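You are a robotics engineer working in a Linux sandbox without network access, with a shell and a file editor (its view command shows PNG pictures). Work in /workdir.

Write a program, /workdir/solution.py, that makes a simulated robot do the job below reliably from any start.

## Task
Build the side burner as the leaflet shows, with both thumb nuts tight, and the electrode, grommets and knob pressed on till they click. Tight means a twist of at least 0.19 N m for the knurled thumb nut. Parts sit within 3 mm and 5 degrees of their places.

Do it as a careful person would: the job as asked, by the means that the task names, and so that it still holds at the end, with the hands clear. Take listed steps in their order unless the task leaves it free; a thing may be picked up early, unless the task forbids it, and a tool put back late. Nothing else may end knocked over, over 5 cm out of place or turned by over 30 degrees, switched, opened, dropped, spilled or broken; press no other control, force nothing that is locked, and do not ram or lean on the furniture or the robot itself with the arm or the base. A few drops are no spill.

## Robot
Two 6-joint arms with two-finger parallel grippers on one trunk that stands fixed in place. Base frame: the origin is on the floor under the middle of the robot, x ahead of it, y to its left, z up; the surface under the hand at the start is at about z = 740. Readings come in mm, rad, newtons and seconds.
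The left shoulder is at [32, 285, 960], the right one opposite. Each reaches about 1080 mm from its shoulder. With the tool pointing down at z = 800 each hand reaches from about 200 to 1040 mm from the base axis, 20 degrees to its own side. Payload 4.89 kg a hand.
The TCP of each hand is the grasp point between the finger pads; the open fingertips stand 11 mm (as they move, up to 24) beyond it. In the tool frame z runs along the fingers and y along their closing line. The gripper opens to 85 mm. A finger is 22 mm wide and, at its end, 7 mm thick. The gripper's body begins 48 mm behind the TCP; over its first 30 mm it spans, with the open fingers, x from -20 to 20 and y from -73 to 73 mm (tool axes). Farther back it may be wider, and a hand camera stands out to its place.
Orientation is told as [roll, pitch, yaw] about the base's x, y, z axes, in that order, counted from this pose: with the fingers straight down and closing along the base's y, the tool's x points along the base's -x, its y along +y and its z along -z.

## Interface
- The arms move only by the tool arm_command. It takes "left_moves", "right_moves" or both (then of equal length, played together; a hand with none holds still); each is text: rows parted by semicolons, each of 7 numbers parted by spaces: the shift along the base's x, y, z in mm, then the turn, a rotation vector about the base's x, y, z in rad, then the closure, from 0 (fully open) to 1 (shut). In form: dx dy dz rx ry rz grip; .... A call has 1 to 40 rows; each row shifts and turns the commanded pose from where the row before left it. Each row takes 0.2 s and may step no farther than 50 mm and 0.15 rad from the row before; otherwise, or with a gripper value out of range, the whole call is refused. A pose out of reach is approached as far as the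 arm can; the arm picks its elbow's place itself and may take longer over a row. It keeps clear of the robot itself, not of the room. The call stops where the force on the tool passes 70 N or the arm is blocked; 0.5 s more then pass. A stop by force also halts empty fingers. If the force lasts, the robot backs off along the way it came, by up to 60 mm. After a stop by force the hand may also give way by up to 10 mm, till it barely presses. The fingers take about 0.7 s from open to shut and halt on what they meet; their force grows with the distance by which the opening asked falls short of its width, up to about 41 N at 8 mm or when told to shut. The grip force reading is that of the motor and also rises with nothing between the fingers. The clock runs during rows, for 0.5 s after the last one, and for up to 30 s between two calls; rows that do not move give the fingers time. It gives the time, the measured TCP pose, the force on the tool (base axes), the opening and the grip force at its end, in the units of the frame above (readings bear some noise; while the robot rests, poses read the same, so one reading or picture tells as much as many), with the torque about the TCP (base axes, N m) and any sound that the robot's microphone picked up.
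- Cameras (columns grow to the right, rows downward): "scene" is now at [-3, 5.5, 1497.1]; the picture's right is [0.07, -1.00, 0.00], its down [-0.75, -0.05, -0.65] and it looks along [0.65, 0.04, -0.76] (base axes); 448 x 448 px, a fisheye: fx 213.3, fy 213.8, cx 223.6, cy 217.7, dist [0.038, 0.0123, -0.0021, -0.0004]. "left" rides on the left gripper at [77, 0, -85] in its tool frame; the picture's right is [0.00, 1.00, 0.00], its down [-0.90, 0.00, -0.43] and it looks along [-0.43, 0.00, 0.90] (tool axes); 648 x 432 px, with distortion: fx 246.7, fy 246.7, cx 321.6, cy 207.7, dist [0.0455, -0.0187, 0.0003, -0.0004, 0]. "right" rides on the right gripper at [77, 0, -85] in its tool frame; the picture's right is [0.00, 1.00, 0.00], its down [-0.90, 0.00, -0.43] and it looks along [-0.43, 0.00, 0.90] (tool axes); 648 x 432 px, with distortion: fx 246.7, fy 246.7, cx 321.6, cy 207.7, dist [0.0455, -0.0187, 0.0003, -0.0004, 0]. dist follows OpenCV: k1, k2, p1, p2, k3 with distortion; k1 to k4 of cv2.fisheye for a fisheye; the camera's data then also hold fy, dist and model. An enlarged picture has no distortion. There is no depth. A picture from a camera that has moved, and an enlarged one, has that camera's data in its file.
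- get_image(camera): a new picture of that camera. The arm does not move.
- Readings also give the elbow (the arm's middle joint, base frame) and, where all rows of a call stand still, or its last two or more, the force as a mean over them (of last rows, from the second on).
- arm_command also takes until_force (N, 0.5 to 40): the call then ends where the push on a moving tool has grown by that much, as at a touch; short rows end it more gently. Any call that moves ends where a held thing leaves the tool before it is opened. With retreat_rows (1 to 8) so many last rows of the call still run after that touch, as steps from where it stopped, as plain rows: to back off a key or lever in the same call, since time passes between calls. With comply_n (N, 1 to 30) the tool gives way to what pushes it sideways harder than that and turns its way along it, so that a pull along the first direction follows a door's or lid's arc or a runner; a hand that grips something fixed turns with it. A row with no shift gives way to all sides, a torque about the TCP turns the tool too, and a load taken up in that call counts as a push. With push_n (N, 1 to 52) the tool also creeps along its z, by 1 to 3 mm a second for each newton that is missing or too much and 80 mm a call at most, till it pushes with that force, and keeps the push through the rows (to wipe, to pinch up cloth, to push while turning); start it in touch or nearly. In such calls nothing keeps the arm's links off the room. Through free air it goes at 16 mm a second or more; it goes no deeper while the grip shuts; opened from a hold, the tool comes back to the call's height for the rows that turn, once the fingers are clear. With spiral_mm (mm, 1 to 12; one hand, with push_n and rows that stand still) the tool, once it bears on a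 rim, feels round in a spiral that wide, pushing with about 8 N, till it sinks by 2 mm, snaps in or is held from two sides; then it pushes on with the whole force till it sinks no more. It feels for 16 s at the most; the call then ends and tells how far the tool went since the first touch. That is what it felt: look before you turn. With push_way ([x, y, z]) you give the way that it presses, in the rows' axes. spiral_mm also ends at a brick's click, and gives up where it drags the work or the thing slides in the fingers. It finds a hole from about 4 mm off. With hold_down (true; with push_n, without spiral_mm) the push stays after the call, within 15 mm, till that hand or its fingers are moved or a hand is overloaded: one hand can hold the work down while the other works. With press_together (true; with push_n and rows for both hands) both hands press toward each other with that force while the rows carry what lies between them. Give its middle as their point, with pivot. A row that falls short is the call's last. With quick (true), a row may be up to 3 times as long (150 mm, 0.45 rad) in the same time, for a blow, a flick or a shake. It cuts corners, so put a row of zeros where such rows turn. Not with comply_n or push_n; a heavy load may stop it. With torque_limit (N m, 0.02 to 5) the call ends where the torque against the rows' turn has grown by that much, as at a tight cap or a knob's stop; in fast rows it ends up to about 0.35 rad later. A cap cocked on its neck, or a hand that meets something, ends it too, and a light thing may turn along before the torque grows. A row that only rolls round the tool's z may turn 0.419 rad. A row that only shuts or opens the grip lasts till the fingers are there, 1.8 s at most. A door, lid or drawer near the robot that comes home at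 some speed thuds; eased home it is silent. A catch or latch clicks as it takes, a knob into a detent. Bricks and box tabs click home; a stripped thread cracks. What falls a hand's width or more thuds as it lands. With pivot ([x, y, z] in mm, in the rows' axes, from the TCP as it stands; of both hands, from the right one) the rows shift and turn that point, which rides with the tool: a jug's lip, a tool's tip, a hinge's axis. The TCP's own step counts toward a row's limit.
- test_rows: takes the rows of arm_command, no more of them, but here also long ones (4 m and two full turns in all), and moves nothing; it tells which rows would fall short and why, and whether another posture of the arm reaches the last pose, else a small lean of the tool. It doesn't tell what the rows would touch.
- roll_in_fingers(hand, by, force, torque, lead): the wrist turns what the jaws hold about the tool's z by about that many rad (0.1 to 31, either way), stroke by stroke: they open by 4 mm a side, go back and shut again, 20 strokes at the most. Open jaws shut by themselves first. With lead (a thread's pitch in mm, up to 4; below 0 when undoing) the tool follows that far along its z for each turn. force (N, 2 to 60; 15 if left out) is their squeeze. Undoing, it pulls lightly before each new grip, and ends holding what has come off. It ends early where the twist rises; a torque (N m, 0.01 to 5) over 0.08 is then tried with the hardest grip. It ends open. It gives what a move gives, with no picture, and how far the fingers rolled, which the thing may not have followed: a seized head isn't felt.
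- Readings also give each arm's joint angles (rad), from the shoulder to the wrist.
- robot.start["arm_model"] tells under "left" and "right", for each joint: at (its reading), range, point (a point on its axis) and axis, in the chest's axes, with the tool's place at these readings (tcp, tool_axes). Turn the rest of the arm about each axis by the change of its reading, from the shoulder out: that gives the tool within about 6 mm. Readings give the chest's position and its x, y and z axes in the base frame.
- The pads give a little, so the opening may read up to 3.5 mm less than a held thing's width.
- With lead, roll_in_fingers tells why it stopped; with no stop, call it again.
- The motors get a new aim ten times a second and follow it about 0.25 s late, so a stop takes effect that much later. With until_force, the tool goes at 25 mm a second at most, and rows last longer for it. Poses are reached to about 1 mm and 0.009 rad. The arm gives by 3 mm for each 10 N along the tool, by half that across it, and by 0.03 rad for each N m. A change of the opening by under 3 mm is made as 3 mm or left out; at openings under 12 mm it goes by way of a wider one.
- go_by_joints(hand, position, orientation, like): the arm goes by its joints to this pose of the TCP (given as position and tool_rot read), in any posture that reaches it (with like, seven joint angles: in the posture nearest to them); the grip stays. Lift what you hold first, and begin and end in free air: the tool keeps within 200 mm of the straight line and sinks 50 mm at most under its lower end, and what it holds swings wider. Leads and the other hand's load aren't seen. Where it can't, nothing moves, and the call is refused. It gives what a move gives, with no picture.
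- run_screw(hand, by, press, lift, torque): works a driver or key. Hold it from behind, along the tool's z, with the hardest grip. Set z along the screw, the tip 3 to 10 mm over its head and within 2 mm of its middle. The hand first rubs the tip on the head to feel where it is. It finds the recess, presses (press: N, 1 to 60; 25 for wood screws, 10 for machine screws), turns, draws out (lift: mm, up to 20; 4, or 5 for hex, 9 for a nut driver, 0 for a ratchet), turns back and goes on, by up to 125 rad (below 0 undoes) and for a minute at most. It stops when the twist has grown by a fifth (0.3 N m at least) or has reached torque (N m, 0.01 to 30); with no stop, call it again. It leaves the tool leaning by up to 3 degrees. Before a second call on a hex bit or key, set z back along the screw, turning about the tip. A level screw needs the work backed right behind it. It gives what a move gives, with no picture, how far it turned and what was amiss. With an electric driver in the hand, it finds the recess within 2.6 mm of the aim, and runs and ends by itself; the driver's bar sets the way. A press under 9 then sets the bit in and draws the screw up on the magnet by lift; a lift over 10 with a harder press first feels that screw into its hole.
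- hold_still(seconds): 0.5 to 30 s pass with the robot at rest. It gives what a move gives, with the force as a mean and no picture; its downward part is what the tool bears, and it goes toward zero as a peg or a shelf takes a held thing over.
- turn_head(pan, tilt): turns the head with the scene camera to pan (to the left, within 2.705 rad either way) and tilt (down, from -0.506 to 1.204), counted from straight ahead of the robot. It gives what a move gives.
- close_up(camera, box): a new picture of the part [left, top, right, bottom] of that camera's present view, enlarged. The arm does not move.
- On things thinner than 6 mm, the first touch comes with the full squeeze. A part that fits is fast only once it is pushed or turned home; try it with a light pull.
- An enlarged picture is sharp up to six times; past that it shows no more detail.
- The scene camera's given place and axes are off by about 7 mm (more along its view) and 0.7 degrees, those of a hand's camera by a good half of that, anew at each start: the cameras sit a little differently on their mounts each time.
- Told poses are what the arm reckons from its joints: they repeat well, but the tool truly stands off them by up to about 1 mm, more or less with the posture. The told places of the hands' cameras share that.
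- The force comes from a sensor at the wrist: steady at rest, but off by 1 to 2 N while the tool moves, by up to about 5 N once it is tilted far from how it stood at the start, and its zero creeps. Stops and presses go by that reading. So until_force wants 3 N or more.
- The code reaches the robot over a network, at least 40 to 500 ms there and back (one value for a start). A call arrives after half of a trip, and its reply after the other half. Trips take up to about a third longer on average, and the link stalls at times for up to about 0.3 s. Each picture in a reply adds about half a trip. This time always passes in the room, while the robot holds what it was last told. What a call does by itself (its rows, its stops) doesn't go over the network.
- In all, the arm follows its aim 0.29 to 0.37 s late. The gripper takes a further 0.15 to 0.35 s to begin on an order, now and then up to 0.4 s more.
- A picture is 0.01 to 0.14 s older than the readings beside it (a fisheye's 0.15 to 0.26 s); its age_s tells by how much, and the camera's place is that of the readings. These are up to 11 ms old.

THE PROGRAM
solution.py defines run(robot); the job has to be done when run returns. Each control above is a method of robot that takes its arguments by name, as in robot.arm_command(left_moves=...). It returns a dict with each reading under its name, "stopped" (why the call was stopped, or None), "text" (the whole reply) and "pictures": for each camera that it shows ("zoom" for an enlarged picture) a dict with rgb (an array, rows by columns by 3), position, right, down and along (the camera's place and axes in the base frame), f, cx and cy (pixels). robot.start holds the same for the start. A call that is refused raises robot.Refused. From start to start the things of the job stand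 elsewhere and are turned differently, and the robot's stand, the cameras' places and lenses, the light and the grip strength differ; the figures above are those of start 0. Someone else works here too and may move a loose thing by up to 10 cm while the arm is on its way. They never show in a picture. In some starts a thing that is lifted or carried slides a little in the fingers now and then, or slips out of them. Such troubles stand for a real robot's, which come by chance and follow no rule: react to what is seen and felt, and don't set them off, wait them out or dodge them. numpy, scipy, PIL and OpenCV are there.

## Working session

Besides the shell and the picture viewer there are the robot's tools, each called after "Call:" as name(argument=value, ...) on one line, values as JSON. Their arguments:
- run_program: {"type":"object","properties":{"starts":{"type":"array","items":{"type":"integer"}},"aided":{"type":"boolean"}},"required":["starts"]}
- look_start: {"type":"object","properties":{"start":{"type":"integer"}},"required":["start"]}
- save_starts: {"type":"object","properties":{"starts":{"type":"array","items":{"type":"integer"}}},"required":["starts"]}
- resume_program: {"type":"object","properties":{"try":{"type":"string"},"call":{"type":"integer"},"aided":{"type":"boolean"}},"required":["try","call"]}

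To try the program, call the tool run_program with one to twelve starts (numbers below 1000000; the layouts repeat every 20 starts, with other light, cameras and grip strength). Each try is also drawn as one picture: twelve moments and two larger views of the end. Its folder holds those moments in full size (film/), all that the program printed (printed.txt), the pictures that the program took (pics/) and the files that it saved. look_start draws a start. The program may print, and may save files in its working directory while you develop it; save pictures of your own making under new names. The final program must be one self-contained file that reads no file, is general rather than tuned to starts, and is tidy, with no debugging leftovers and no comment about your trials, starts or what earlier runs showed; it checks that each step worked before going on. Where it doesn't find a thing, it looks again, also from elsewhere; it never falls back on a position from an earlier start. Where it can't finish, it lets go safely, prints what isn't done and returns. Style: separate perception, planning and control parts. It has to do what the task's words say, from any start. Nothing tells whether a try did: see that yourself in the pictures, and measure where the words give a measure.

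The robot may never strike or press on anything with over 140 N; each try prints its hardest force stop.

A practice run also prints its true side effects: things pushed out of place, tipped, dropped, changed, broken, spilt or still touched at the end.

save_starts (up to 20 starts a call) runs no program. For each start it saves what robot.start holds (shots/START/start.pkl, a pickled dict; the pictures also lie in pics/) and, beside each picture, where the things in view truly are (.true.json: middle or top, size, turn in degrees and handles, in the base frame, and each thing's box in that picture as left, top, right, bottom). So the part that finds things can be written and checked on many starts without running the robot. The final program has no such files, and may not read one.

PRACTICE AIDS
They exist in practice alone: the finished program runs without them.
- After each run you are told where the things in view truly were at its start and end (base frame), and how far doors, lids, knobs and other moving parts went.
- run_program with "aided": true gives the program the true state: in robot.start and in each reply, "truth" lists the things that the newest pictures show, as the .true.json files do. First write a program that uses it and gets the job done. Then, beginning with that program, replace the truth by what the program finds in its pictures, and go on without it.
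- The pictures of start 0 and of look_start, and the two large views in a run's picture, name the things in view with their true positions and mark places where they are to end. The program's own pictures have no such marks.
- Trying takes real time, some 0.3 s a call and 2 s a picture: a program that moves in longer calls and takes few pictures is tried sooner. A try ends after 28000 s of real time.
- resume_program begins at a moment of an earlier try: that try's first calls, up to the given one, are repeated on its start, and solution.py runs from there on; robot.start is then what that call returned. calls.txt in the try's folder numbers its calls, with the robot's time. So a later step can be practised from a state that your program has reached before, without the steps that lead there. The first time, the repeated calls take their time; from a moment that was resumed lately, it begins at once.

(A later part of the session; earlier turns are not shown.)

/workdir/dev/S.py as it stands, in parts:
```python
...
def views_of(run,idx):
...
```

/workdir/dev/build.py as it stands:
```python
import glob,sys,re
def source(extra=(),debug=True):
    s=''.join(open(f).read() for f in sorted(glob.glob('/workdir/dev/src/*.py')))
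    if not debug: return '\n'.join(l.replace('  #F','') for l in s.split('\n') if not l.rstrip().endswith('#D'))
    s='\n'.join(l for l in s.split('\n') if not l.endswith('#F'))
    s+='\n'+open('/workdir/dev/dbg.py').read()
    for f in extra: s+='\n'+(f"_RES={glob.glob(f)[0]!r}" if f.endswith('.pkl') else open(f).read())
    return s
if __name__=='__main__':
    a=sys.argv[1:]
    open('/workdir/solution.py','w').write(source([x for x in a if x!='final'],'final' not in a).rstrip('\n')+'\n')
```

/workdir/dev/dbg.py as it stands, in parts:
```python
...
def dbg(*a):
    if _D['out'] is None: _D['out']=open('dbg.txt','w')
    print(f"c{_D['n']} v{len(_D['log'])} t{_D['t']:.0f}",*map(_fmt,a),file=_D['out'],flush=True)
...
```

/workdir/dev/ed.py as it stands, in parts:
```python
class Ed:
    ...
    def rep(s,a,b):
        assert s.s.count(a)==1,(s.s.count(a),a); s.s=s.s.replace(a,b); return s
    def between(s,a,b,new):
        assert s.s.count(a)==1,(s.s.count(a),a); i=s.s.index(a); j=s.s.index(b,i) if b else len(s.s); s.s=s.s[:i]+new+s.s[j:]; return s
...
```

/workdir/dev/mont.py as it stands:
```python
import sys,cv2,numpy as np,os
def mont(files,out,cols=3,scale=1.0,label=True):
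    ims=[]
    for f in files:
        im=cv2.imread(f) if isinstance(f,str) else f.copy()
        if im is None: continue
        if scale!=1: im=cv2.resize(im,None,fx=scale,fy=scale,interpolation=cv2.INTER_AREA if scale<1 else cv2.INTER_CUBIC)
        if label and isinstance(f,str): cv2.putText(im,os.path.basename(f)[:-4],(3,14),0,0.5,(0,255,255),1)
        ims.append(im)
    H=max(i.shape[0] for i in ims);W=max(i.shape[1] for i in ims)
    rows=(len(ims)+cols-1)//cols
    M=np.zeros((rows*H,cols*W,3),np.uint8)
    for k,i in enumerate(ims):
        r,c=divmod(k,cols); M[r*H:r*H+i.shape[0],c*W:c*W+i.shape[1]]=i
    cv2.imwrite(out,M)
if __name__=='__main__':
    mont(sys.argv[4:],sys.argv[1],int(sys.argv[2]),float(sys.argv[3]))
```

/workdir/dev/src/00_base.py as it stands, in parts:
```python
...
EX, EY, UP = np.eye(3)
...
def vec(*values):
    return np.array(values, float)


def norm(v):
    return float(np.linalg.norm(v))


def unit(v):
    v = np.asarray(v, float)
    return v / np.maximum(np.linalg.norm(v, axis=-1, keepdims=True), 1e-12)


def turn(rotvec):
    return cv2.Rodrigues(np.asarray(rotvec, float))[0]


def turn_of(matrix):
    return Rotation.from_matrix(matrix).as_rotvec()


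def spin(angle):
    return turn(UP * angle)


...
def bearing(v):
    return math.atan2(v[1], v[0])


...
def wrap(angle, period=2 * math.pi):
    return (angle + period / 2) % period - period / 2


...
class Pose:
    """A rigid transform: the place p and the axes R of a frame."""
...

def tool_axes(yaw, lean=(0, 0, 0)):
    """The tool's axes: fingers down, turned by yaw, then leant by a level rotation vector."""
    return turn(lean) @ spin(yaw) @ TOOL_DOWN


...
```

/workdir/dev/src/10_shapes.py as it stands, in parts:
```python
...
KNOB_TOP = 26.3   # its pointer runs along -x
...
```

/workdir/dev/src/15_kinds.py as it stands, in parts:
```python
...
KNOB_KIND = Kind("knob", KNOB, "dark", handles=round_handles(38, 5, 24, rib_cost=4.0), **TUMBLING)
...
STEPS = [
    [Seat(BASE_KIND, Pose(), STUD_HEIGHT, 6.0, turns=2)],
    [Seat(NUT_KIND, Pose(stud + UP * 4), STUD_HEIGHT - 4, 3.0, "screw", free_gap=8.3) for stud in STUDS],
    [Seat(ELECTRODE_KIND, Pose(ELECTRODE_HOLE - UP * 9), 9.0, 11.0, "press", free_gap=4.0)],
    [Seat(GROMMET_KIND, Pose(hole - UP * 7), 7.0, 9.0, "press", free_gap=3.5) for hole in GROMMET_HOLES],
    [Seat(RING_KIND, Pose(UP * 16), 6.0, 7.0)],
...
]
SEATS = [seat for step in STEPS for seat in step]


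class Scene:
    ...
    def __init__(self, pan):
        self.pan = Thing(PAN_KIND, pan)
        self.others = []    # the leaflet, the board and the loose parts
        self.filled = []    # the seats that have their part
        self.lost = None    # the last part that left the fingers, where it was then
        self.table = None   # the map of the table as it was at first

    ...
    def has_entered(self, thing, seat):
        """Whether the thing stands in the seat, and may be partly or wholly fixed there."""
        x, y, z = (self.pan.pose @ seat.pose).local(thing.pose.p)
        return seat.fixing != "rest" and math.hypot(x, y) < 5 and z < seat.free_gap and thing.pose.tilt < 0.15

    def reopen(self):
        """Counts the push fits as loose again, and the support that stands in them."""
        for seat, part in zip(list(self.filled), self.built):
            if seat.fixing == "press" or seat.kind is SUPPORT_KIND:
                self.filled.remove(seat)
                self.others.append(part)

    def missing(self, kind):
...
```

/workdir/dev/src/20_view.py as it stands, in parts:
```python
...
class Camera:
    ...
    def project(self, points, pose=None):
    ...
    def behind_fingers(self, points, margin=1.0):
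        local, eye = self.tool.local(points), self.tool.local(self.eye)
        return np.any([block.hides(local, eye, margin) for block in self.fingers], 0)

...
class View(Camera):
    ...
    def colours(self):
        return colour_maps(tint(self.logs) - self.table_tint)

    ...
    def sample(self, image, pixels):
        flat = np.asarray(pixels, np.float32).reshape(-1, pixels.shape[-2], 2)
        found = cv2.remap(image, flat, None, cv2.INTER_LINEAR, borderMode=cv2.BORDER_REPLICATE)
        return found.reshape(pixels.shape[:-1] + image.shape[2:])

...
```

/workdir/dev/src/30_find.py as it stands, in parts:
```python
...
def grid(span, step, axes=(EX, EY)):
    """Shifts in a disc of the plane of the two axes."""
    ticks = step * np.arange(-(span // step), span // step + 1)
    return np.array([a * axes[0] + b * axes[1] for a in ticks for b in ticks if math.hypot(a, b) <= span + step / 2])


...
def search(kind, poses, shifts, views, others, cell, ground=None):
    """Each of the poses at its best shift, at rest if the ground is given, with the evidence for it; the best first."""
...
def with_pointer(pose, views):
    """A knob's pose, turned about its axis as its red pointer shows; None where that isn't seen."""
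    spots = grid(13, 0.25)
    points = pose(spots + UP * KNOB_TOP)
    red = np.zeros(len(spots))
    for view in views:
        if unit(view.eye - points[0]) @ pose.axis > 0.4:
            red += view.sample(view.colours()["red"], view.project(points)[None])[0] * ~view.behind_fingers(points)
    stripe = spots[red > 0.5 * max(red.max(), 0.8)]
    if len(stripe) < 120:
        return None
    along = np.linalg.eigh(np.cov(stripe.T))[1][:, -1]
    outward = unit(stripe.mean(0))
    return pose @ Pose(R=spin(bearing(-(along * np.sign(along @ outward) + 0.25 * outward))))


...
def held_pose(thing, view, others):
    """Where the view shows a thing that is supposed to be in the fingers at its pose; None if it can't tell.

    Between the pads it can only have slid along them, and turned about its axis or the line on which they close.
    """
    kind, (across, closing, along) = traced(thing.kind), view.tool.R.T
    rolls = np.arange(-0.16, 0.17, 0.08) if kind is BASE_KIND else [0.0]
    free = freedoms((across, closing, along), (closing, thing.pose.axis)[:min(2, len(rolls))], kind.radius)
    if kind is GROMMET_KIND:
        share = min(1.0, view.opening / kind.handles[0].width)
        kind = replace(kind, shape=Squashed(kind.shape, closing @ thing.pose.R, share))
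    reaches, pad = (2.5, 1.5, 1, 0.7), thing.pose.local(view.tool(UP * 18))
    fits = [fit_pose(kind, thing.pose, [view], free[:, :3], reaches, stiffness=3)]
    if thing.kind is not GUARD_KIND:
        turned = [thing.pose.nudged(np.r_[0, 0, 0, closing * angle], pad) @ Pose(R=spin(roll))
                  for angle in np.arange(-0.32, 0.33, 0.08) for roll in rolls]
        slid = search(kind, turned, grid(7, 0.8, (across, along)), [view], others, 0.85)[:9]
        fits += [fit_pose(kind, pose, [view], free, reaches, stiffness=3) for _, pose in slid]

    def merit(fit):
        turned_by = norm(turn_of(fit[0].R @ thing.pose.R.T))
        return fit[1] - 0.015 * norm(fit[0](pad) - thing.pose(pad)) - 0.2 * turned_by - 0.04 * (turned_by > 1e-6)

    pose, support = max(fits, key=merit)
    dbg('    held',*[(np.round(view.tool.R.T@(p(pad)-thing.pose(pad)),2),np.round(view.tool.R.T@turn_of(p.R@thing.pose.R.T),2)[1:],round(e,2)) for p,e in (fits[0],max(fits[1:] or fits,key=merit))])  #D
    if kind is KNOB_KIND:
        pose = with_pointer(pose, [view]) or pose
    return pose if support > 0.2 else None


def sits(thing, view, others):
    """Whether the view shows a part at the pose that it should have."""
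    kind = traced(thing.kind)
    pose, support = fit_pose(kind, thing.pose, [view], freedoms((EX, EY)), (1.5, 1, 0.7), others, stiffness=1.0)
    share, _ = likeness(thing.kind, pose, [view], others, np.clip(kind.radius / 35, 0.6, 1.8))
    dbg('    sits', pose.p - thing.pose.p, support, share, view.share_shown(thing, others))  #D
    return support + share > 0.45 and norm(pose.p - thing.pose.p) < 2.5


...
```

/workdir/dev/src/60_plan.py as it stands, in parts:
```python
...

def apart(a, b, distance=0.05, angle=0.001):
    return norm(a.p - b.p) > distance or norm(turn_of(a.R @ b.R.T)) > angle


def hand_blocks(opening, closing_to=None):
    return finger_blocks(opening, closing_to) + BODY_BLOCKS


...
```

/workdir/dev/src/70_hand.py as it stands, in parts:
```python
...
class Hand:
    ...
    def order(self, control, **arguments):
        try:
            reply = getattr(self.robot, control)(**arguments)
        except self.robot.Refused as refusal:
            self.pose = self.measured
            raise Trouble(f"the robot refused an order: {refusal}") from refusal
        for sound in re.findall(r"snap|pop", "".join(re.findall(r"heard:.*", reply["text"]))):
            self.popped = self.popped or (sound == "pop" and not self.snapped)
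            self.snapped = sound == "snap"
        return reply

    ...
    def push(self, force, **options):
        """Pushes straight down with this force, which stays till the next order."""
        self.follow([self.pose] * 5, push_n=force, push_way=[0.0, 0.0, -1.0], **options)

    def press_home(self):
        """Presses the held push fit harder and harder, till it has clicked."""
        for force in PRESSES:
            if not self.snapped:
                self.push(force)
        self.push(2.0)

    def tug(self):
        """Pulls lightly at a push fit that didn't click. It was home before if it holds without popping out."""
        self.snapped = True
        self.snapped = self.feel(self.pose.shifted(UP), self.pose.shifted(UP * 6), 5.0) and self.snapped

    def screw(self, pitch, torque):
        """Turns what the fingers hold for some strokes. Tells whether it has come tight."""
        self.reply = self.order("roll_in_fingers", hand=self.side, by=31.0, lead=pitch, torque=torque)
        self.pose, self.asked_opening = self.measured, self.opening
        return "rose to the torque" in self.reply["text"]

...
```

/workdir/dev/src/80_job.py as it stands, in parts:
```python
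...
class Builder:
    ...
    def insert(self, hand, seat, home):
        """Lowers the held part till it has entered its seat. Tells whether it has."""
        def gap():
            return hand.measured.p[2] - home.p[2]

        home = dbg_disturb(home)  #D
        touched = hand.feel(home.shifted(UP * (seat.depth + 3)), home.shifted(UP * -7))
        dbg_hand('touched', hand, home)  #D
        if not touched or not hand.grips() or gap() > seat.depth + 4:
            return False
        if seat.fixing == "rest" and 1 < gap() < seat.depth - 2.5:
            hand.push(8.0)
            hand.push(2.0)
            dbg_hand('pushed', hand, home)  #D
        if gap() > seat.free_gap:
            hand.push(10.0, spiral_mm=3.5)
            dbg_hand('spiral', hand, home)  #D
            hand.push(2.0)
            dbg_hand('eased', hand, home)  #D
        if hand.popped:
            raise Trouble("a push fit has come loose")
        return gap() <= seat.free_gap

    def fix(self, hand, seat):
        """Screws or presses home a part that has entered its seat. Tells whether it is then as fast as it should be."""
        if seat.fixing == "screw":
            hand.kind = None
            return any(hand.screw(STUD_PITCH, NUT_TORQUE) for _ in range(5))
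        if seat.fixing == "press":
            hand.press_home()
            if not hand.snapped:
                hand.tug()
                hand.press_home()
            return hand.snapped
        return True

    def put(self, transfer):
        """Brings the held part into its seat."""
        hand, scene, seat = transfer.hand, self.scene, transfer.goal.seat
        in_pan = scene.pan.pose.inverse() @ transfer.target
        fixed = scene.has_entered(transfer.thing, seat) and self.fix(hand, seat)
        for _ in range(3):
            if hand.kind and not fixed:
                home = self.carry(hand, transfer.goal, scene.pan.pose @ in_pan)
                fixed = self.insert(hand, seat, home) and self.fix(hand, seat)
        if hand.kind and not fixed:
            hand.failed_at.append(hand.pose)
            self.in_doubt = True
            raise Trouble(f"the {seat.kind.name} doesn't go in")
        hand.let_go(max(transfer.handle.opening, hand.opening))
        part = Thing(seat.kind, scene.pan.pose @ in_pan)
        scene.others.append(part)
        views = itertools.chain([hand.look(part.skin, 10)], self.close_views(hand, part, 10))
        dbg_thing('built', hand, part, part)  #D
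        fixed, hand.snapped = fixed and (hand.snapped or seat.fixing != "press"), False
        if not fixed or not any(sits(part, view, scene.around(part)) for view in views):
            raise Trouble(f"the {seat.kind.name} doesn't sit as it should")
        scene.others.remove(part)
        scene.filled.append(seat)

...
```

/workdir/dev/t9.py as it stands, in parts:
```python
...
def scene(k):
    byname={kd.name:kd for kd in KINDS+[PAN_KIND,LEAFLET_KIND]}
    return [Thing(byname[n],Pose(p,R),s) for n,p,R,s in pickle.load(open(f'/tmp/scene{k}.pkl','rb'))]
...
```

```bash
cd /workdir/dev; grep -c TROUBLE ../runs/025*/dbg.txt; grep -h 'TROUBLE\|pop' ../runs/025*/dbg.txt | cut -c1-140; echo; W=200 ./lg 025_start509 | tail -22; echo; W=200 ./lg 025_start513 | grep -A16 'transfer electrode' | tail -22; ls ../runs/025_start509
```

```text
../runs/025_start500/dbg.txt:3
../runs/025_start501/dbg.txt:1
../runs/025_start505/dbg.txt:0
../runs/025_start509/dbg.txt:2
../runs/025_start511/dbg.txt:6
../runs/025_start513/dbg.txt:4
../runs/025_start515/dbg.txt:0
../runs/025_start518/dbg.txt:2
c80 v36 t179 TROUBLE the fingers didn't get the thumb nut
c90 v40 t195 TROUBLE the thumb nut isn't where it was seen
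c287 v111 t942 TROUBLE the left hand was stopped (stopped in row 5 (left hand): the held thing left the tool; the commanded pose is now the 
c312 v116 t1030 TROUBLE the fingers didn't get the wind guard
c187 v69 t848 TROUBLE the fingers didn't get the grommet
c197 v73 t864 TROUBLE the grommet isn't where it was seen
c81 v36 t207 TROUBLE the fingers didn't get the thumb nut
c91 v40 t226 TROUBLE the thumb nut isn't where it was seen
c204 v80 t822 TROUBLE the electrode has left the fingers
c305 v120 t1072 TROUBLE the right hand was stopped (stopped in row 9 (right hand): the held thing left the tool; the commanded pose is now t
c436 v169 t1372 TROUBLE the left hand was stopped (stopped in row 6 (left hand): the held thing left the tool; the commanded pose is now the
c486 v190 t1492 TROUBLE the left hand was stopped (stopped in row 4 (left hand): the held thing left the tool; the commanded pose is now the
c65 v29 t156 TROUBLE the left hand was stopped (stopped in row 7 (left hand): the held thing left the tool; the commanded pose is now the me
c144 v61 t377 TROUBLE the right hand was stopped (stopped in row 15 (right hand): the held thing left the tool; the commanded pose is now th
c444 v167 t1429 TROUBLE the right hand was stopped (stopped in row 5 (right hand): the held thing left the tool; the commanded pose is now t
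c511 v195 t1614 TROUBLE the right hand was stopped (stopped in row 17 (right hand): the held thing left the tool; the commanded pose is now 
c83 v36 t218 TROUBLE the right hand was stopped (stopped in row 3 (right hand): the held thing left the tool; the commanded pose is now the 
c177 v73 t783 TROUBLE the right hand was stopped (stopped in row 6 (right hand): the held thing left the tool; the commanded pose is now the

c428 v159 t1404 held r wind guard [520.3 55.5 851.7] moved [0.4 -0.0142 0.00934] tilt 0.2 yaw -91.8 s 1.
c430 v161 t1404     pan [0.09 0.3 0.0] 0. 0.56 [-0.04 -0.06 0.0] 0.59
c431 v161 t1410    ~ arm_ until_force=5.0 stopped in row 17 (right hand): FORCE
c431 v161 t1410 touched r d [0.4 0.2 0.5] r [-0.00195 -0.00164 -0.00341] F [0.9 -0.3 0.8] w 2.9 g [22.5]
c434 v162 t1413 built r wind guard [520.1 55.3 817.3] moved [0.0 0.0 0.0] tilt 0. yaw -91.7 s 1.
c434 v162 t1413     sits [-0.00578 -0.8 0.0] 0.755 0.684 0.873
c438 v164 t1420 studied r knob [587.6 -193.6 753.1] moved [0.0538 0.1 0.0] tilt 0. yaw -178.8 s 0.877
c438 v164 t1420 == transfer knob right cost 6.796 grasp [587.6 -193.6 778.9] (-0.764 [0.0 0.0 0.0]) put [652.1 -112.5 831.6] (2.327 [0.0 0.0 0.0]) seat
c440 v165 t1429     confirm [-0.3 0.08 0.0] 0.55 0.57
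c442 v165 t1435 gripped r d [0.4 0.3 0.6] r [0.00499 -0.00202 0.0] F [1.3 0.5 0.8] w 36.5 g [23.4]
c445 v166 t1444     held ([0.6 -0.2 0.1] [0.0 0.0] 0.61) ([0.5 -0.2 0.1] [0.02 -0.0] 0.62)
c445 v166 t1444 held r knob [652.9 -112.5 841.7] moved [0.6 -0.3 -0.1] tilt 0.2 yaw 4.9 s 1.
c447 v168 t1444     pan [-0.3 0.2 0.0] 0.002 0.72 [-0.07 0.1 0.0] 0.77
c448 v168 t1448    ~ arm_ until_force=5.0 stopped in row 11 (right hand): FORCE
c448 v168 t1448 touched r d [0.1 0.0602 12.4] r [-0.00226 0.00205 0.00356] F [1.2 -1.1 0.0] w 36.5 g [23.4]
c449 v168 t1455    ~ arm_ push_n=10.0 spiral_mm=3.5 the right went: [-0.1, -1.3, 0.2] | stopped in row 5 (right hand): SANK; the commanded pose is now the measured one
c449 v168 t1455 spiral r d [0.1 -1.4 1.6] r [0.0151 -0.00111 0.00653] F [1.4 0.8 1.7] w 36.5 g [23.6]
c450 v168 t1457 eased r d [0.0462 -1.3 1.7] r [0.0143 -0.00171 0.00653] F [0.9 0.4 0.5] w 36.5 g [23.4]
c452 v168 t1460    ~ arm_ push_n=18.0 heard: snap
c456 v169 t1466 built r knob [652.0 -112.0 805.9] moved [0.0 0.0 0.0] tilt 0. yaw -1.6 s 1.
c456 v169 t1466     sits [0.0219 -0.5 0.0] 0.639 0.57 1.
c457 v169 t1472 end real 2006.637 cpu 253.936 MB 520

c256 v103 t978 == transfer electrode right cost 12.424 grasp [772.0 -630.9 763.6] (-1.896 [1.0 -0.3 0.0]) put [641.5 -149.2 819.6] (1.009 [0.4 -0.3 0.0]) seat
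c258 v104 t987     confirm [0.08 0.1 0.0] 0.77 0.69
c260 v104 t993 gripped r d [0.3 -0.9 0.00325] r [-0.0 -0.00148 -0.00243] F [1.5 -0.9 0.0] w 12.2 g [28.0]
c263 v105 t1003     held ([0.5 0.02 0.8] [0.0 0.0] 0.74) ([0.9 0.0 0.6] [-0.02 0.0] 0.75)
c263 v105 t1003 held r electrode [651.9 -136.0 830.7] moved [-0.0155 0.0114 -1.0] tilt 0.1 yaw 57.7 s 1.
c265 v107 t1003     pan [0.5 0.9 0.0] -0. 0.55 [0.02 -0.08 0.0] 0.57
c266 v107 t1006    ~ arm_ until_force=5.0 stopped in row 10 (right hand): FORCE
c266 v107 t1006 touched r d [0.6 0.2 7.3] r [-0.00188 0.0 -0.00366] F [1.5 -0.9 -0.8] w 12.2 g [28.4]
c267 v107 t1024    ~ arm_ push_n=10.0 spiral_mm=3.5 the right went: [-2.1, -0.8, -2.0]
c267 v107 t1024 spiral r d [-1.5 -0.4 -0.9] r [-0.000995 -0.0235 0.0308] F [15.9 -0.9 6.1] w 12.2 g [27.8]
c268 v107 t1026 eased r d [-1.5 -0.3 -0.8] r [-0.00442 -0.0195 0.0299] F [16.0 -2.8 2.3] w 12.2 g [27.8]
c275 v107 t1038    ~ arm_ until_force=5.0 stopped in row 3 (right hand): FORCE
c279 v108 t1045 built r electrode [651.4 -133.4 800.9] moved [0.0 0.0 0.0] tilt 0. yaw 57.8 s 1.
c279 v108 t1045     sits [0.9 1.8 0.0] 0.726 0.454 0.86
c283 v110 t1052 studied r grommet [718.7 -270.8 749.5] moved [0.00936 -0.0914 0.0] tilt 0. yaw 0. s 1.304
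c283 v110 t1052 == transfer grommet right cost 9.156 grasp [718.4 -269.7 775.3] (1.833 [0.2 0.0518 -0.0]) put [721.4 -161.5 818.2] (0.485 [0.0933 -0.2 0.0]) seat
c285 v111 t1065     confirm [-0.3 -0.08 0.0] 0.73 0.89
calls.txt
dbg.txt
film
film.png
pics
printed.txt
solution.py
state_102.pkl
state_122.pkl
state_143.pkl
state_157.pkl
state_178.pkl
state_189.pkl
state_197.pkl
state_256.pkl
state_277.pkl
state_291.pkl
state_305.pkl
state_326.pkl
state_347.pkl
state_365.pkl
state_382.pkl
state_399.pkl
state_417.pkl
state_434.pkl
state_54.pkl
state_72.pkl
state_87.pkl
views.pkl
```

```bash
cd /workdir/dev; grep -h ' spiral [lr] d' ../runs/02[0-5]*/dbg.txt | wc -l; python - <<'E'
import glob,re
import numpy as np
for f in sorted(glob.glob('/workdir/runs/02[1-5]*/dbg.txt')):
    L=open(f).read().split('\n'); kind=None; out=[]
    for i,l in enumerate(L):
        m=re.search(r'== transfer (.*) (left|right)',l)
        if m: kind=m[1].split()[-1]
        m=re.search(r' touched [lr] d \[(.*?)\].* F \[(.*?)\]',l)
        if m: d0=float(m[1].split()[2]); F0=np.array(m[2].split(),float)
        m=re.search(r' spiral [lr] d \[(.*?)\].* F \[(.*?)\]',l)
        if m:
            F=np.array(m[2].split(),float); w=re.search(r'went: \[(.*?)\]',L[i-1]); 
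            out.append(f"{kind[:4]} {d0:.1f}>{float(m[1].split()[2]):.1f} F{np.hypot(*(F-F0)[:2]):.0f}{'' if 'SANK' in L[i-1] else '!'}")
    if out: print(f.split('/')[-2][:3],f.split('/')[-2][9:],'; '.join(out))
E
echo; grep -H 'held [lr] knob\|built [lr] knob' ../runs/02[1-5]*/dbg.txt | sed 's/.*runs.//; s/.dbg.txt:c[0-9]* / /; s/ t[0-9]* / /; s/\[[^]]*\] moved \[[^]]*\]//; s/s 1\.//; s/TRUE \[[^]]*\]/T/; s/(.*//' | awk '{if($3=="held"){h=h" | "$2" "$7" "$9" T"$12} else {print $1,h,"=> built",$9,"T",$12; h=""}}'
```

```text
45
021 103 elec 7.5>0.5 F1; knob 11.9>1.3 F1
021 105 nut 7.3>7.1 F0
021 109 nut 7.5>7.3 F1
021 116 nut 7.3>7.0 F1
021 117 supp 2.9>-2.0 F1; knob 11.2>1.0 F1
022 200 elec 9.1>-0.1 F2
022 202 cap 3.1>2.6 F3!
022 204 grom 6.0>0.8 F2; supp 3.4>-2.1 F2; knob 11.4>1.1 F1
022 206 ring 6.8>3.6 F2!; supp 4.0>0.7 F0
022 207 guar 8.4>9.1 F2; guar 8.4>8.6 F3; guar 8.1>8.5 F2
022 210 supp 10.2>3.1 F2; supp 7.3>3.6 F2; supp 7.4>4.1 F3; guar 10.6>8.5 F1!; guar 8.4>8.4 F3!; guar 8.3>8.2 F3!
022 212 supp 6.7>2.4 F3
023 301 elec 8.9>-1.0 F13!; supp 2.7>-1.4 F2!
023 309 knob 12.0>1.5 F2
023 311 guar 10.2>0.7 F1
023 313 grom 5.8>1.7 F2; knob 13.1>2.1 F1
023 315 elec 7.2>-1.4 F4!
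023 318 elec 7.8>-2.7 F4!; elec 5.8>-1.6 F4!
024 405 grom 4.7>-0.1 F3; supp 9.4>-1.2 F4
024 411 elec 8.0>-2.5 F4!; grom 6.1>1.0 F2; guar 6.4>-1.3 F1
024 413 elec 7.9>-1.1 F2!; knob 10.6>1.8 F3
025 509 knob 12.4>1.6 F2
025 511 elec 8.1>1.0 F4!
025 513 elec 7.3>-0.9 F14!; grom 6.5>2.0 F2
025 515 elec 7.8>-1.2 F8!

021_start103  | v168 0.4 -103.7 T-103. => built -103.6 T -104.
021_start117  | v131 0.2 -92.1 T-91. => built -91.8 T -91.
022_start202  | v698 0.2 90.4 T91. | v701 0.2 28.8 T29. | v723 1.3 90.6 T91. | v726 0.2 28.5 T29. | v748 0.1 90.6 T91. | v751 0.1 29.2 T29. | v475 0.1 -91.5 T-92. => built -91.7 T -92.
022_start203  | v650 0.4 -103.2 T-103. => built -103.8 T -104.
022_start204  | v564 0.6 -91.7 T-91. => built -91.4 T -91.
022_start207  | v494 0.4 85.8 T | v497 0.4 -169. T | v517 0.8 86. T | v520 0.4 -169.7 T | v540 1. 86. T | v543 0.3 -166.9 T | v563 0.2 86.2 T | v566 0.2 -167.3 T | v656 0.4 -93. T-93. => built -92.9 T -93.
022_start210  | v655 0.2 -89.1 T-89. => built -89. T -89.
022_start214  | v676 0.1 -90.9 T-91. | v679 0.1 -91.6 T-91. | v682 1.2 -89.9 T-89. | v685 0.2 -71.4 T-71. | v689 0.3 -88.9 T-89. | v692 0.1 -70.4 T-71. | v712 0.3 -89.3 T-89. | v715 0.3 -70.6 T-70. | v735 0.3 -88.6 T-89. | v738 0.4 -70.2 T-70. | v758 0.5 -89.1 T-89. | v761 0.2 -69.1 T-69. | v458 0.2 87.7 T87. => built 87.2 T 87.
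023_start301  | v156 0.2 -95.3 T-95. => built -96.2 T -96.
023_start305  | v162 0.1 -85.3 T-86. => built -85.9 T -86.
023_start309  | v154 0. -1.3 T-1. => built -1.8 T -2.
023_start311  | v166 0.2 -91.4 T-91. => built -91.2 T -91.
023_start313  | v156 3.4 -2. T-2. => built -2.7 T -3.
023_start315  | v121 0.5 95.9 T95. => built 95.5 T 95.
023_start317  | v139 0.4 -91.8 T-91. => built -91.5 T -91.
023_start318  | v180 0.2 -179.1 T-179. => built -178.5 T -179.
024_start405  | v315 0. -86.1 T-85. => built -86.4 T -85.
024_start411  | v583 0.2 104.8 T104. | v587 0.5 -90.7 T-91. => built -90.4 T -91.
024_start413  | v271 0.2 -0.7 T-2. => built -2. T -3.
024_start418  | v324 0.2 -178.1 T-179. => built -178.6 T -180.
025_start500  | v179 0.1 91.5 T => built 91.2 T 
025_start501  | v134 1.3 -96.9 T => built -96.3 T 
025_start505  | v137 0.2 -86.6 T => built -86. T 
025_start509  | v166 0.2 4.9 T => built -1.6 T 
025_start511  | v240 0.4 -90.9 T => built -90.6 T 
025_start513  | v217 0.3 -2.4 T => built -2.2 T 
025_start515  | v121 0.1 95.6 T => built 95.4 T 
025_start518  | v177 1.4 178.1 T => built -178.5 T 
```

```bash
cd /workdir/dev; cat sh2.py; python sh2.py 3 0.68 025_start509:163,164,165,166,168
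```

```text
from S import *
import sys
# sh2.py cols scale run:i,j ...
cols,scale=int(sys.argv[1]),float(sys.argv[2]); ims=[]
for a in sys.argv[3:]:
    run,idx=a.split(':'); run=run if '_' in run else '022_start'+run
    for k,v in zip(idx.split(','),views_of(run,[int(i) for i in idx.split(',')])):
        im=cv2.resize(v.rgb[...,::-1],(int(648*scale),int(432*scale)),interpolation=cv2.INTER_AREA); cv2.putText(im,f'{run[-3:]}:{k}',(3,14),0,0.5,(0,255,255),1); ims.append(im)
while len(ims)%cols: ims.append(0*ims[0])
cv2.imwrite('/workdir/pics/m.png',np.vstack([np.hstack(ims[i:i+cols]) for i in range(0,len(ims),cols)]))
```

View /workdir/pics/m.png

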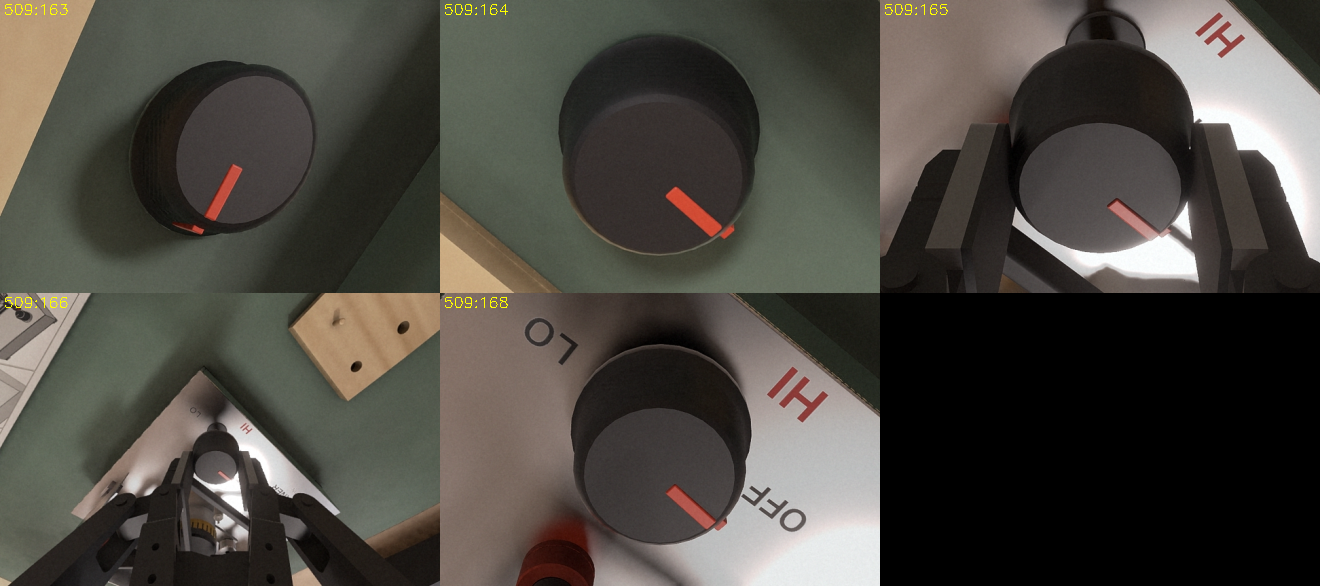

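```bash
cd /workdir/dev; cat > w3.py <<'E'
from S import *
import sys
def new_pointer(pose, views):
    spots = grid(13, 0.25)
    points = pose(spots + UP * KNOB_TOP)
    red = np.zeros(len(spots))
    for view in views:
        if unit(view.eye - points[0]) @ pose.axis > 0.4:
            redness = view.sample(view.rgb, view.project(points)[None])[0] @ vec(1, -0.5, -0.5)
            red += (redness - np.median(redness)) * ~view.behind_fingers(points)
    level = np.percentile(red, 98)
    stripe = spots[red > 0.5 * level]
    if level < 15 or not 250 < len(stripe) < 900:
        return None
    along = np.linalg.eigh(np.cov(stripe.T))[1][:, -1]
    outward = unit(stripe.mean(0))
    global info; info=(round(level),len(stripe),round(math.degrees(wrap(bearing(along)-bearing(outward),math.pi)),1))
    return pose @ Pose(R=spin(bearing(-(along * np.sign(along @ outward) + 0.25 * outward))))
E1=[]
for d in sorted(_g.glob('/workdir/runs/02[1-5]*')):
    L=open(d+'/dbg.txt').read().split('\n'); items=[]
    for i,l in enumerate(L):
        m=re.match(r'c\d+ v(\d+) t\d+ +@ (studied|held|built) knob (.*)',l)
        if m and 'NONE' not in L[i+1]:
            x=[float(a) for a in m[3].split()]; pose=Pose(x[:3],turn(x[3:])); v=int(m[1])
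            t=re.search(r'TRUE \[.*?\] (\S+) (\S+)',L[i-1])
            if pose.tilt<0.6: items.append((m[2],pose,[v-2,v-1] if m[2]=='studied' else [v-1],t and float(t[2])))
    items=items[:3]+items[3:][-3:]
    if not items: continue
    idx=sorted({k for it in items for k in it[2]}); V=dict(zip(idx,views_of(d.split('/')[-1],idx)))
    for tag,pose,ks,ty in items:
        vs=[V[k] for k in ks]; a=with_pointer(pose,vs); info=None; b=new_pointer(pose,vs)
        ref=math.radians(ty) if ty is not None else pose.yaw
        ea,eb=[p and round(math.degrees(wrap(p.yaw-ref)),1) for p in (a,b)]
        E1.append((tag,ty is not None,ea,eb,info))
        if ea is None or eb is None or max(abs(ea),abs(eb))>1.3: print(d.split('/')[-1],tag,ks,'truth' if ty is not None else 'own',ea,eb,info)
for tag in('studied','held','built'):
    q=np.array([(a,b,*i) for t,k,a,b,i in E1 if t==tag and k and a is not None and b is not None]); print(tag,len(q),q.mean(0).round(2),q.std(0).round(2),q.min(0),q.max(0))
E
python w3.py
```

```text
022_start206 held [565] own -1.2 3.2 (60, 535, -3.0)
023_start309 held [153] truth -0.6 -1.7 (57, 454, 2.1)
023_start309 built [156] truth 0.2 1.8 (98, 470, 1.7)
024_start413 studied [47, 48] truth -1.9 -1.6 (258, 414, 12.2)
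024_start413 studied [267, 268] truth -1.6 -2.0 (269, 411, 10.9)
025_start509 held [165] own -0.2 -7.7 (58, 449, 3.1)
025_start509 built [168] own -5.9 -5.8 (92, 469, -1.1)
025_start513 held [216] own None -0.5 (46, 466, 2.6)
studied 39 [ -0.02  -0.09 241.69 476.82   0.53] [ 0.58  0.57 22.39 28.34  3.05] [ -1.9  -2.  198.  386.   -3.4] [  1.    1.1 284.  533.   12.2]
held 27 [ -0.16  -0.28  82.15 492.63   2.15] [ 0.59  0.72 22.12 32.26  3.79] [ -1.   -1.7  56.  444.   -3.5] [  1.2   1.2 129.  565.   11.3]
built 20 [  0.07   0.1  119.35 481.05   0.74] [ 0.7   0.66 18.46 20.    2.14] [ -1.2  -1.1  86.  454.   -3. ] [  1.3   1.8 156.  532.    4.7]
```

```bash
cd /workdir/dev; W=170 ./lg 022_start206 | grep 'knob' | tail -8; python sh2.py 3 0.68 022_start206:565 023_start309:153 025_start513:216
```

```text
c1278 v538 t2739 == transfer knob right cost 4.051 grasp [508.0 -268.4 782.9] (2.616 [0.0 0.0 0.0]) put [748.0 27.8 821.9] (0.713 [0.0 0.0 0.0]) seat
c1285 v540 t2762 held r knob [749.0 27.7 842.0] moved [0.5 0.5 -0.3] tilt 1. yaw 86. s 1.
c1290 v543 t2771 held r knob [507.6 -268.5 791.9] moved [0.0356 0.3 -0.3] tilt 0.3 yaw -166.9 s 1.
c1331 v561 t2844 studied r knob [507.9 -268.4 767.1] moved [-0.2 0.3 0.2] tilt 0. yaw -163.5 s 0.386
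c1331 v561 t2844 == transfer knob right cost 4.071 grasp [507.9 -268.4 782.9] (2.645 [0.0 0.0 0.0]) put [748.0 27.8 821.9] (0.713 [0.0 0.0 0.0]) seat
c1338 v563 t2867 held r knob [746.9 27.8 842.3] moved [-0.5 -0.00393 -0.1] tilt 0.2 yaw 86.2 s 1.
c1343 v566 t2876 held r knob [507.8 -268.4 791.9] moved [-0.0966 0.2 -0.0504] tilt 0.2 yaw -167.3 s 1.
c1346 v566 t2884 STEP knob left 1
```

View /workdir/pics/m.png

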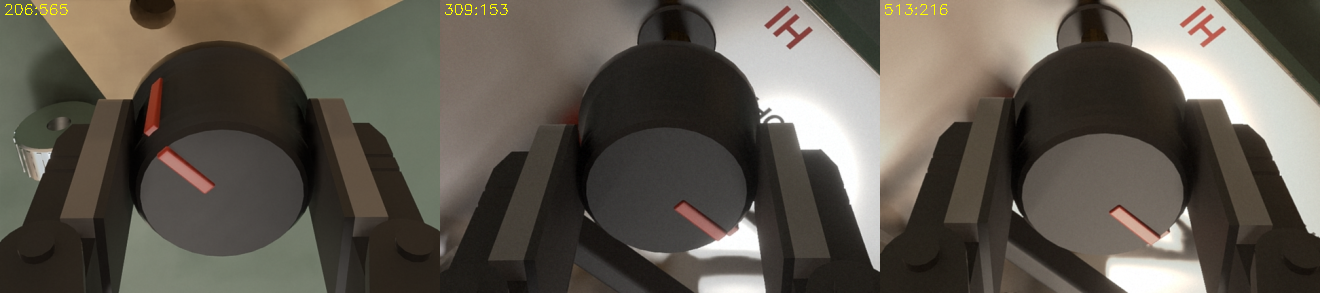

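```bash
cd /workdir/dev; cat > /tmp/e.py <<'E'
from ed import Ed
with Ed('src/30_find.py') as e:
    e.between('''            red += view.sample(view.colours()["red"]''','''    along = np.linalg.eigh''','''            redness = view.sample(view.rgb, view.project(points)[None])[0] @ (1, -0.5, -0.5)
            red += (redness - np.median(redness)) * ~view.behind_fingers(points)
    peak = np.percentile(red, 98)
    stripe = spots[red > 0.5 * peak]
    if peak < 15 or not 250 < len(stripe) < 900:
        return None
''')
    e.rep('''    return support + share > 0.45 and norm(pose.p - thing.pose.p) < 2.5''','''    if kind is KNOB_KIND:
        pose = with_pointer(pose, [view]) or pose
        dbg('    pointer', math.degrees(wrap(pose.yaw - thing.pose.yaw)))  #D
    return support + share > 0.45 and not apart(pose, thing.pose, 2.5, 0.065)''')
with Ed('src/60_plan.py') as e:
    e.between('def apart(','def hand_blocks','')
with Ed('src/00_base.py') as e:
    e.rep('def tool_axes(','''def apart(a, b, distance=0.05, angle=0.001):
    return norm(a.p - b.p) > distance or norm(turn_of(a.R @ b.R.T)) > angle


def tool_axes(''')
with Ed('src/15_kinds.py') as e:
    e.rep('''        self.lost = None ''','''        self.clicked = []   # the seats whose push fit has clicked, but may have come loose since
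        self.lost = None ''')
    e.rep('''                self.filled.remove(seat)
''','''                self.filled.remove(seat)
                self.clicked.append(seat)
''')
    e.rep('''SEATS = [seat for step in STEPS for seat in step]
''','''SEATS = [seat for step in STEPS for seat in step]
PUSH_FITS = {seat.kind for seat in SEATS if seat.fixing == "press"}
''')
with Ed('src/70_hand.py') as e:
    e.between('    def tug(self):','    def screw(','')
    e.rep('''(sound == "pop" and not self.snapped)''','''(sound == "pop" and not self.snapped and self.kind not in PUSH_FITS)''')
    e.rep('''        """Presses the held push fit harder and harder, till it has clicked."""''','''        """Presses the held push fit harder and harder. Tells whether it has clicked."""''')
    e.rep('''                self.push(force)
        self.push(2.0)
''','''                self.push(force)
        self.push(2.0)
        return self.snapped
''')
with Ed('src/80_job.py') as e:
    e.rep('''        if seat.fixing == "rest" and 1 < gap() < seat.depth - 2.5:''','''        if gap() > (1.0 if seat.fixing == "rest" else seat.free_gap):''')
    e.between('''        if seat.fixing == "press":
            hand.press_home()''','    def put(','''        return seat.fixing == "rest" or hand.press_home()

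''')
    e.rep('''        fixed = scene.has_entered(transfer.thing, seat) and self.fix(hand, seat)
''','''        entered = scene.has_entered(transfer.thing, seat)
        fixed = entered and self.fix(hand, seat)
        if entered and seat in scene.clicked:
            scene.clicked.remove(seat)
            fixed = hand.snapped = True
''')
E
PYTHONPATH=. python /tmp/e.py; sed -n '/def insert/,/def set_down/p' src/80_job.py; grep -h 'touched\|pushed' ../runs/025*/dbg.txt | grep -B1 pushed | grep -o '\(touched\|pushed\) . d \[[^]]*\]' | awk '{printf "%s%s ", substr($1,1,1), $NF}'
```

```text
    def insert(self, hand, seat, home):
        """Lowers the held part till it has entered its seat. Tells whether it has."""
        def gap():
            return hand.measured.p[2] - home.p[2]

        home = dbg_disturb(home)  #D
        touched = hand.feel(home.shifted(UP * (seat.depth + 3)), home.shifted(UP * -7))
        dbg_hand('touched', hand, home)  #D
        if not touched or not hand.grips() or gap() > seat.depth + 4:
            return False
        if gap() > (1.0 if seat.fixing == "rest" else seat.free_gap):
            hand.push(8.0)
            hand.push(2.0)
            dbg_hand('pushed', hand, home)  #D
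        if gap() > seat.free_gap:
            hand.push(10.0, spiral_mm=3.5)
            dbg_hand('spiral', hand, home)  #D
            hand.push(2.0)
            dbg_hand('eased', hand, home)  #D
        if hand.popped:
            raise Trouble("a push fit has come loose")
        return gap() <= seat.free_gap

    def fix(self, hand, seat):
        """Screws or presses home a part that has entered its seat. Tells whether it is then as fast as it should be."""
        if seat.fixing == "screw":
            hand.kind = None
            return any(hand.screw(STUD_PITCH, NUT_TORQUE) for _ in range(5))
        return seat.fixing == "rest" or hand.press_home()

    def put(self, transfer):
        """Brings the held part into its seat."""
        hand, scene, seat = transfer.hand, self.scene, transfer.goal.seat
        in_pan = scene.pan.pose.inverse() @ transfer.target
        entered = scene.has_entered(transfer.thing, seat)
        fixed = entered and self.fix(hand, seat)
        if entered and seat in scene.clicked:
            scene.clicked.remove(seat)
            fixed = hand.snapped = True
        for _ in range(3):
            if hand.kind and not fixed:
                home = self.carry(hand, transfer.goal, scene.pan.pose @ in_pan)
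                fixed = self.insert(hand, seat, home) and self.fix(hand, seat)
        if hand.kind and not fixed:
            hand.failed_at.append(hand.pose)
            self.in_doubt = True
            raise Trouble(f"the {seat.kind.name} doesn't go in")
        hand.let_go(max(transfer.handle.opening, hand.opening))
        part = Thing(seat.kind, scene.pan.pose @ in_pan)
        scene.others.append(part)
        views = itertools.chain([hand.look(part.skin, 10)], self.close_views(hand, part, 10))
        dbg_thing('built', hand, part, part)  #D
        fixed, hand.snapped = fixed and (hand.snapped or seat.fixing != "press"), False
        if not fixed or not any(sits(part, view, scene.around(part)) for view in views):
            raise Trouble(f"the {seat.kind.name} doesn't sit as it should")
        scene.others.remove(part)
        scene.filled.append(seat)

    def set_down(self, hand, home):
t3.1] p2.2] t5.4] p-1.0] t1.1] p1.4] t4.2] p0.8] t3.5] p0.3] 
```

```bash
cd /workdir/dev; python build.py; W=210 ./rg 025_start500 280 440 'TROUBLE|studied|transfer|touched|built|scene|gripped|confirm|set down'; echo; W=160 ./rg 025_start511 195 620 'TROUBLE|transfer'
```

```text
c281 v110 studied l grommet [558 -282.3 749.5] moved [-1.8 0.8 0] tilt 0 yaw 0 s 1.2
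c281 v110 == transfer grommet left cost 4.6 grasp [558 -282.3 773.3] (-1.0 [0 0 0]) put [777.2 179.4 816.2] (-0.2 [0 0 0]) seat
c283 v111     confirm [-0.2 0.1 0] 0.7 0.8
c285 v111 gripped l d [0.0 -0.5 0.4] r [-0.0 0.0 0] F [-0.2 0.8 0.1] w 14 g [13.1]
c287 v111 TROUBLE the left hand was stopped (stopped in row 5 (left hand): the held thing left the tool; the commanded pose is now the measured one)
c326 v129 studied r grommet [558.9 -282.4 749.5] moved [0.1 -0.1 0] tilt 0 yaw 0 s 1.3
c326 v129 scene leaf[998 90 872]T0.0s0.8 boar[658 -211 753]T0.0s1.2 supp[798 561 768]T0.0s0.5 guar[812 -231 768]T0.0s0.8 guar[915 -405 768]T0.0s0.6 ring[462 248 749]T0.0s0.8 cap[506 440 748]T0.0s0.7 knob[553 -9
c330 v131 studied r grommet [559 -282.4 749.5] moved [0.0 0.0 0] tilt 0 yaw 0 s 1.3
c335 v133 studied l grommet [556.9 -281.3 749.5] moved [-2.1 1.1 0] tilt 0 yaw 0 s 1.2
c335 v133 == transfer grommet left cost 4.5 grasp [556.9 -281.3 773.3] (-1.0 [0 0 0]) put [777.2 179.4 816.2] (-0.2 [0 0 0]) seat
c337 v134     confirm [0.1 -0.3 0] 0.7 0.8
c339 v134 gripped l d [-0.0 -0.1 0.4] r [0.0 0.0 0.0] F [0 0.2 0.1] w 14 g [12.2]
c345 v137 touched l d [0.0 -0.2 1.3] r [-0.0 0.0 0.0] F [-0.5 0.8 0.3] w 17.2 g [23]
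c352 v138 built l grommet [775.2 180.1 792.4] moved [0 0 0] tilt 0 yaw 46.2 s 1.
c356 v140 studied l flame ring [462.1 247.9 749] moved [0.0 0.2 0] tilt 0 yaw 0 s 0.9
c356 v140 == transfer flame ring left cost 2.9 grasp [459.1 249.7 767.2] (-0.5 [0 0 0]) put [703.7 110.2 833.1] (-0.5 [0 0 0]) seat
c358 v141     confirm [-0.0 0.2 0] 0.7 0.5
c360 v141 gripped l d [0.2 0.0 0.6] r [-0.0 0.0 -0.0] F [-1.3 0 0] w 57.3 g [34.2]
c366 v144 touched l d [-0.0 -0.0 0.5] r [0.0 -0.0 -0.0] F [-0.4 0.9 -0.3] w 57.3 g [33.8]
c369 v145 built l flame ring [706.3 109.1 814.9] moved [0 0 0] tilt 0 yaw 1.1 s 1.
c373 v147 studied l cap [506.8 440 747.5] moved [0.5 -0.0 0] tilt 0 yaw 0 s 1.0
c373 v147 == transfer cap left cost 5.1 grasp [506.8 440 766.5] (0 [0 0 0]) put [706.3 109.1 844.4] (-0.5 [0 0 0]) seat
c375 v148     confirm [-0.0 0.0 0] 0.7 0.8
c377 v148 gripped l d [0.4 0.7 0.3] r [0 0 -0.0] F [-0.2 0.3 -0.3] w 58.1 g [33.7]
c383 v151 touched l d [0.7 -0.2 -0.2] r [-0.0 -0.0 -0] F [-0.8 1.3 0.2] w 58.1 g [34.3]
c386 v152 built l cap [706.3 109.1 825.4] moved [0 0 0] tilt 0 yaw -28.9 s 1.
c390 v154 studied l pan support [797.9 561.6 767.5] moved [-0.4 0.3 0] tilt 0 yaw 20.6 s 1.0
c390 v154 == transfer pan support left cost 3.6 grasp [768.6 574.8 807.9] (-0.4 [0 0 0]) put [683.2 131.3 862.3] (-0.7 [0 0 0]) seat
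c392 v155     confirm [0.4 0.2 0] 0.5 0.8
c394 v155 gripped l d [-0.2 0.2 0.6] r [0.0 -0.0 -0] F [-0.1 0.5 -0.2] w 5.9 g [34.1]
c400 v158 touched l d [-0.0 -0.3 0.4] r [0.0 -0.0 0.0] F [-1.4 0.9 -5.4] w 5.9 g [33.3]
c403 v159 built l pan support [706.3 109 821.9] moved [0 0 0] tilt 0 yaw 1.2 s 1.
c408 v161 studied r wind guard [813.5 -228.8 767.5] moved [1.1 2.3 0] tilt 0 yaw 119.3 s 1.3
c408 v161 == transfer wind guard right cost 4.4 grasp [868 -223.6 796.7] (2.0 [0 0 0]) put [639.5 -4.4 846.6] (0.0 [0 0 0]) seat
c410 v162     confirm [-0.1 -0.1 0] 0.9 0.6
c412 v162 gripped r d [-0.0 0.2 -0.2] r [0.0 -0.0 0] F [0 0.9 1.1] w 2.7 g [29.4]
c418 v165 touched r d [0.2 -0.3 -0.4] r [-0.0 -0.0 0.0] F [-0.5 0.5 1.4] w 2.7 g [29.3]
c421 v166 built r wind guard [662.7 45.4 817.4] moved [0 0 0] tilt 0 yaw 1 s 1.
c425 v168 studied r wind guard [916.6 -403.3 767.5] moved [1.7 1.2 0] tilt 0 yaw -119.8 s 1.0
c425 v168 == transfer wind guard right cost 5.8 grasp [922.3 -348.8 796.7] (-0.5 [0 0 0]) put [637.7 218.9 846.6] (0.0 [0 0 0]) seat
c427 v169     confirm [0.6 -0.0 0] 0.9 0.6
c429 v169 gripped r d [0.0 0.1 0.1] r [-0.0 -0.0 -0] F [-0.1 -0.1 0.8] w 2.7 g [29.1]
c435 v172 touched r d [0.4 -0.2 0.2] r [-0.0 -0.0 0.0] F [-0.6 0.7 1.8] w 2.7 g [29.8]
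c438 v173 built r wind guard [660.2 169.3 817.4] moved [0 0 0] tilt 0 yaw -88.8 s 1.

c204 v80 TROUBLE the electrode has left the fingers
c263 v108 == transfer electrode left cost 4.2 grasp [664.2 27.9 818.6] (-0.0 [0 0.0 -0]) put [666.4 28 816.8] (-0.0 [0 0 0]) seat
c278 v112 == transfer grommet right cost 4.2 grasp [847.1 -224 773.3] (0 [0 0 0]) put [779.7 -43 816.1] (0.5 [0 0 0]) seat
c299 v119 == transfer grommet right cost 3.7 grasp [805.6 -296.2 773.3] (0.2 [0 0 0]) put [639 -41.3 816.1] (0.5 [0 0 0]) seat
c305 v120 TROUBLE the right hand was stopped (stopped in row 9 (right hand): the held thing left the tool; the commanded pose is now the measured one)
c349 v140 == transfer grommet right cost 3.7 grasp [773.6 -246.3 773.3] (0.2 [0 0 0]) put [639 -41.3 816.1] (0.5 [0 0 0]) seat
c370 v147 == transfer grommet right cost 3.1 grasp [478.4 -312 773.3] (0.2 [0 0 0]) put [641 98.7 816.1] (0.7 [0 0 0]) seat
c391 v154 == transfer grommet right cost 4.9 grasp [481.9 -379.4 773.3] (0 [0 0 0]) put [781.2 97.1 816.1] (-0.0 [0 0 0]) seat
c413 v161 == transfer flame ring left cost 3.1 grasp [560.6 404 767.2] (0 [0 0 0]) put [707.5 28.9 833.1] (-0.5 [0 0 0]) seat
c430 v168 == transfer cap left cost 5.7 grasp [715.1 522.1 766.5] (0.2 [0 0 0]) put [708.4 27.6 844.3] (-0.5 [0 0 0]) seat
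c436 v169 TROUBLE the left hand was stopped (stopped in row 6 (left hand): the held thing left the tool; the commanded pose is now the measured one)
c480 v189 == transfer cap left cost 5.7 grasp [718.4 506.9 766.5] (0.2 [0 0 0]) put [708.4 27.6 844.3] (-0.5 [0 0 0]) seat
c486 v190 TROUBLE the left hand was stopped (stopped in row 4 (left hand): the held thing left the tool; the commanded pose is now the measured one)
c530 v210 == transfer cap left cost 5.7 grasp [718.6 506.5 766.5] (0 [0 0 0]) put [708.4 27.6 844.3] (-0.5 [0 0 0]) seat
c547 v217 == transfer pan support left cost 3.6 grasp [722.9 383.9 807.9] (-0.8 [0 0 0]) put [686.2 50.3 862.2] (-0.8 [0 0 0]) seat
c565 v224 == transfer wind guard right cost 5.4 grasp [898.4 -265.1 796.7] (0.0 [0 0 0]) put [775.5 -85.5 846.6] (3.1 [0 0 0]) seat
c583 v231 == transfer wind guard left cost 3.5 grasp [513.6 107.5 796.7] (-1.5 [0 0 0]) put [780.3 138.7 846.6] (-0.0 [0 0 0]) seat
c601 v238 == transfer knob right cost 8.1 grasp [530.8 -274.7 775.4] (-0.7 [-0.0 -0.5 0]) put [590 -45.8 823.2] (0.7 [0 0 0]) seat
```

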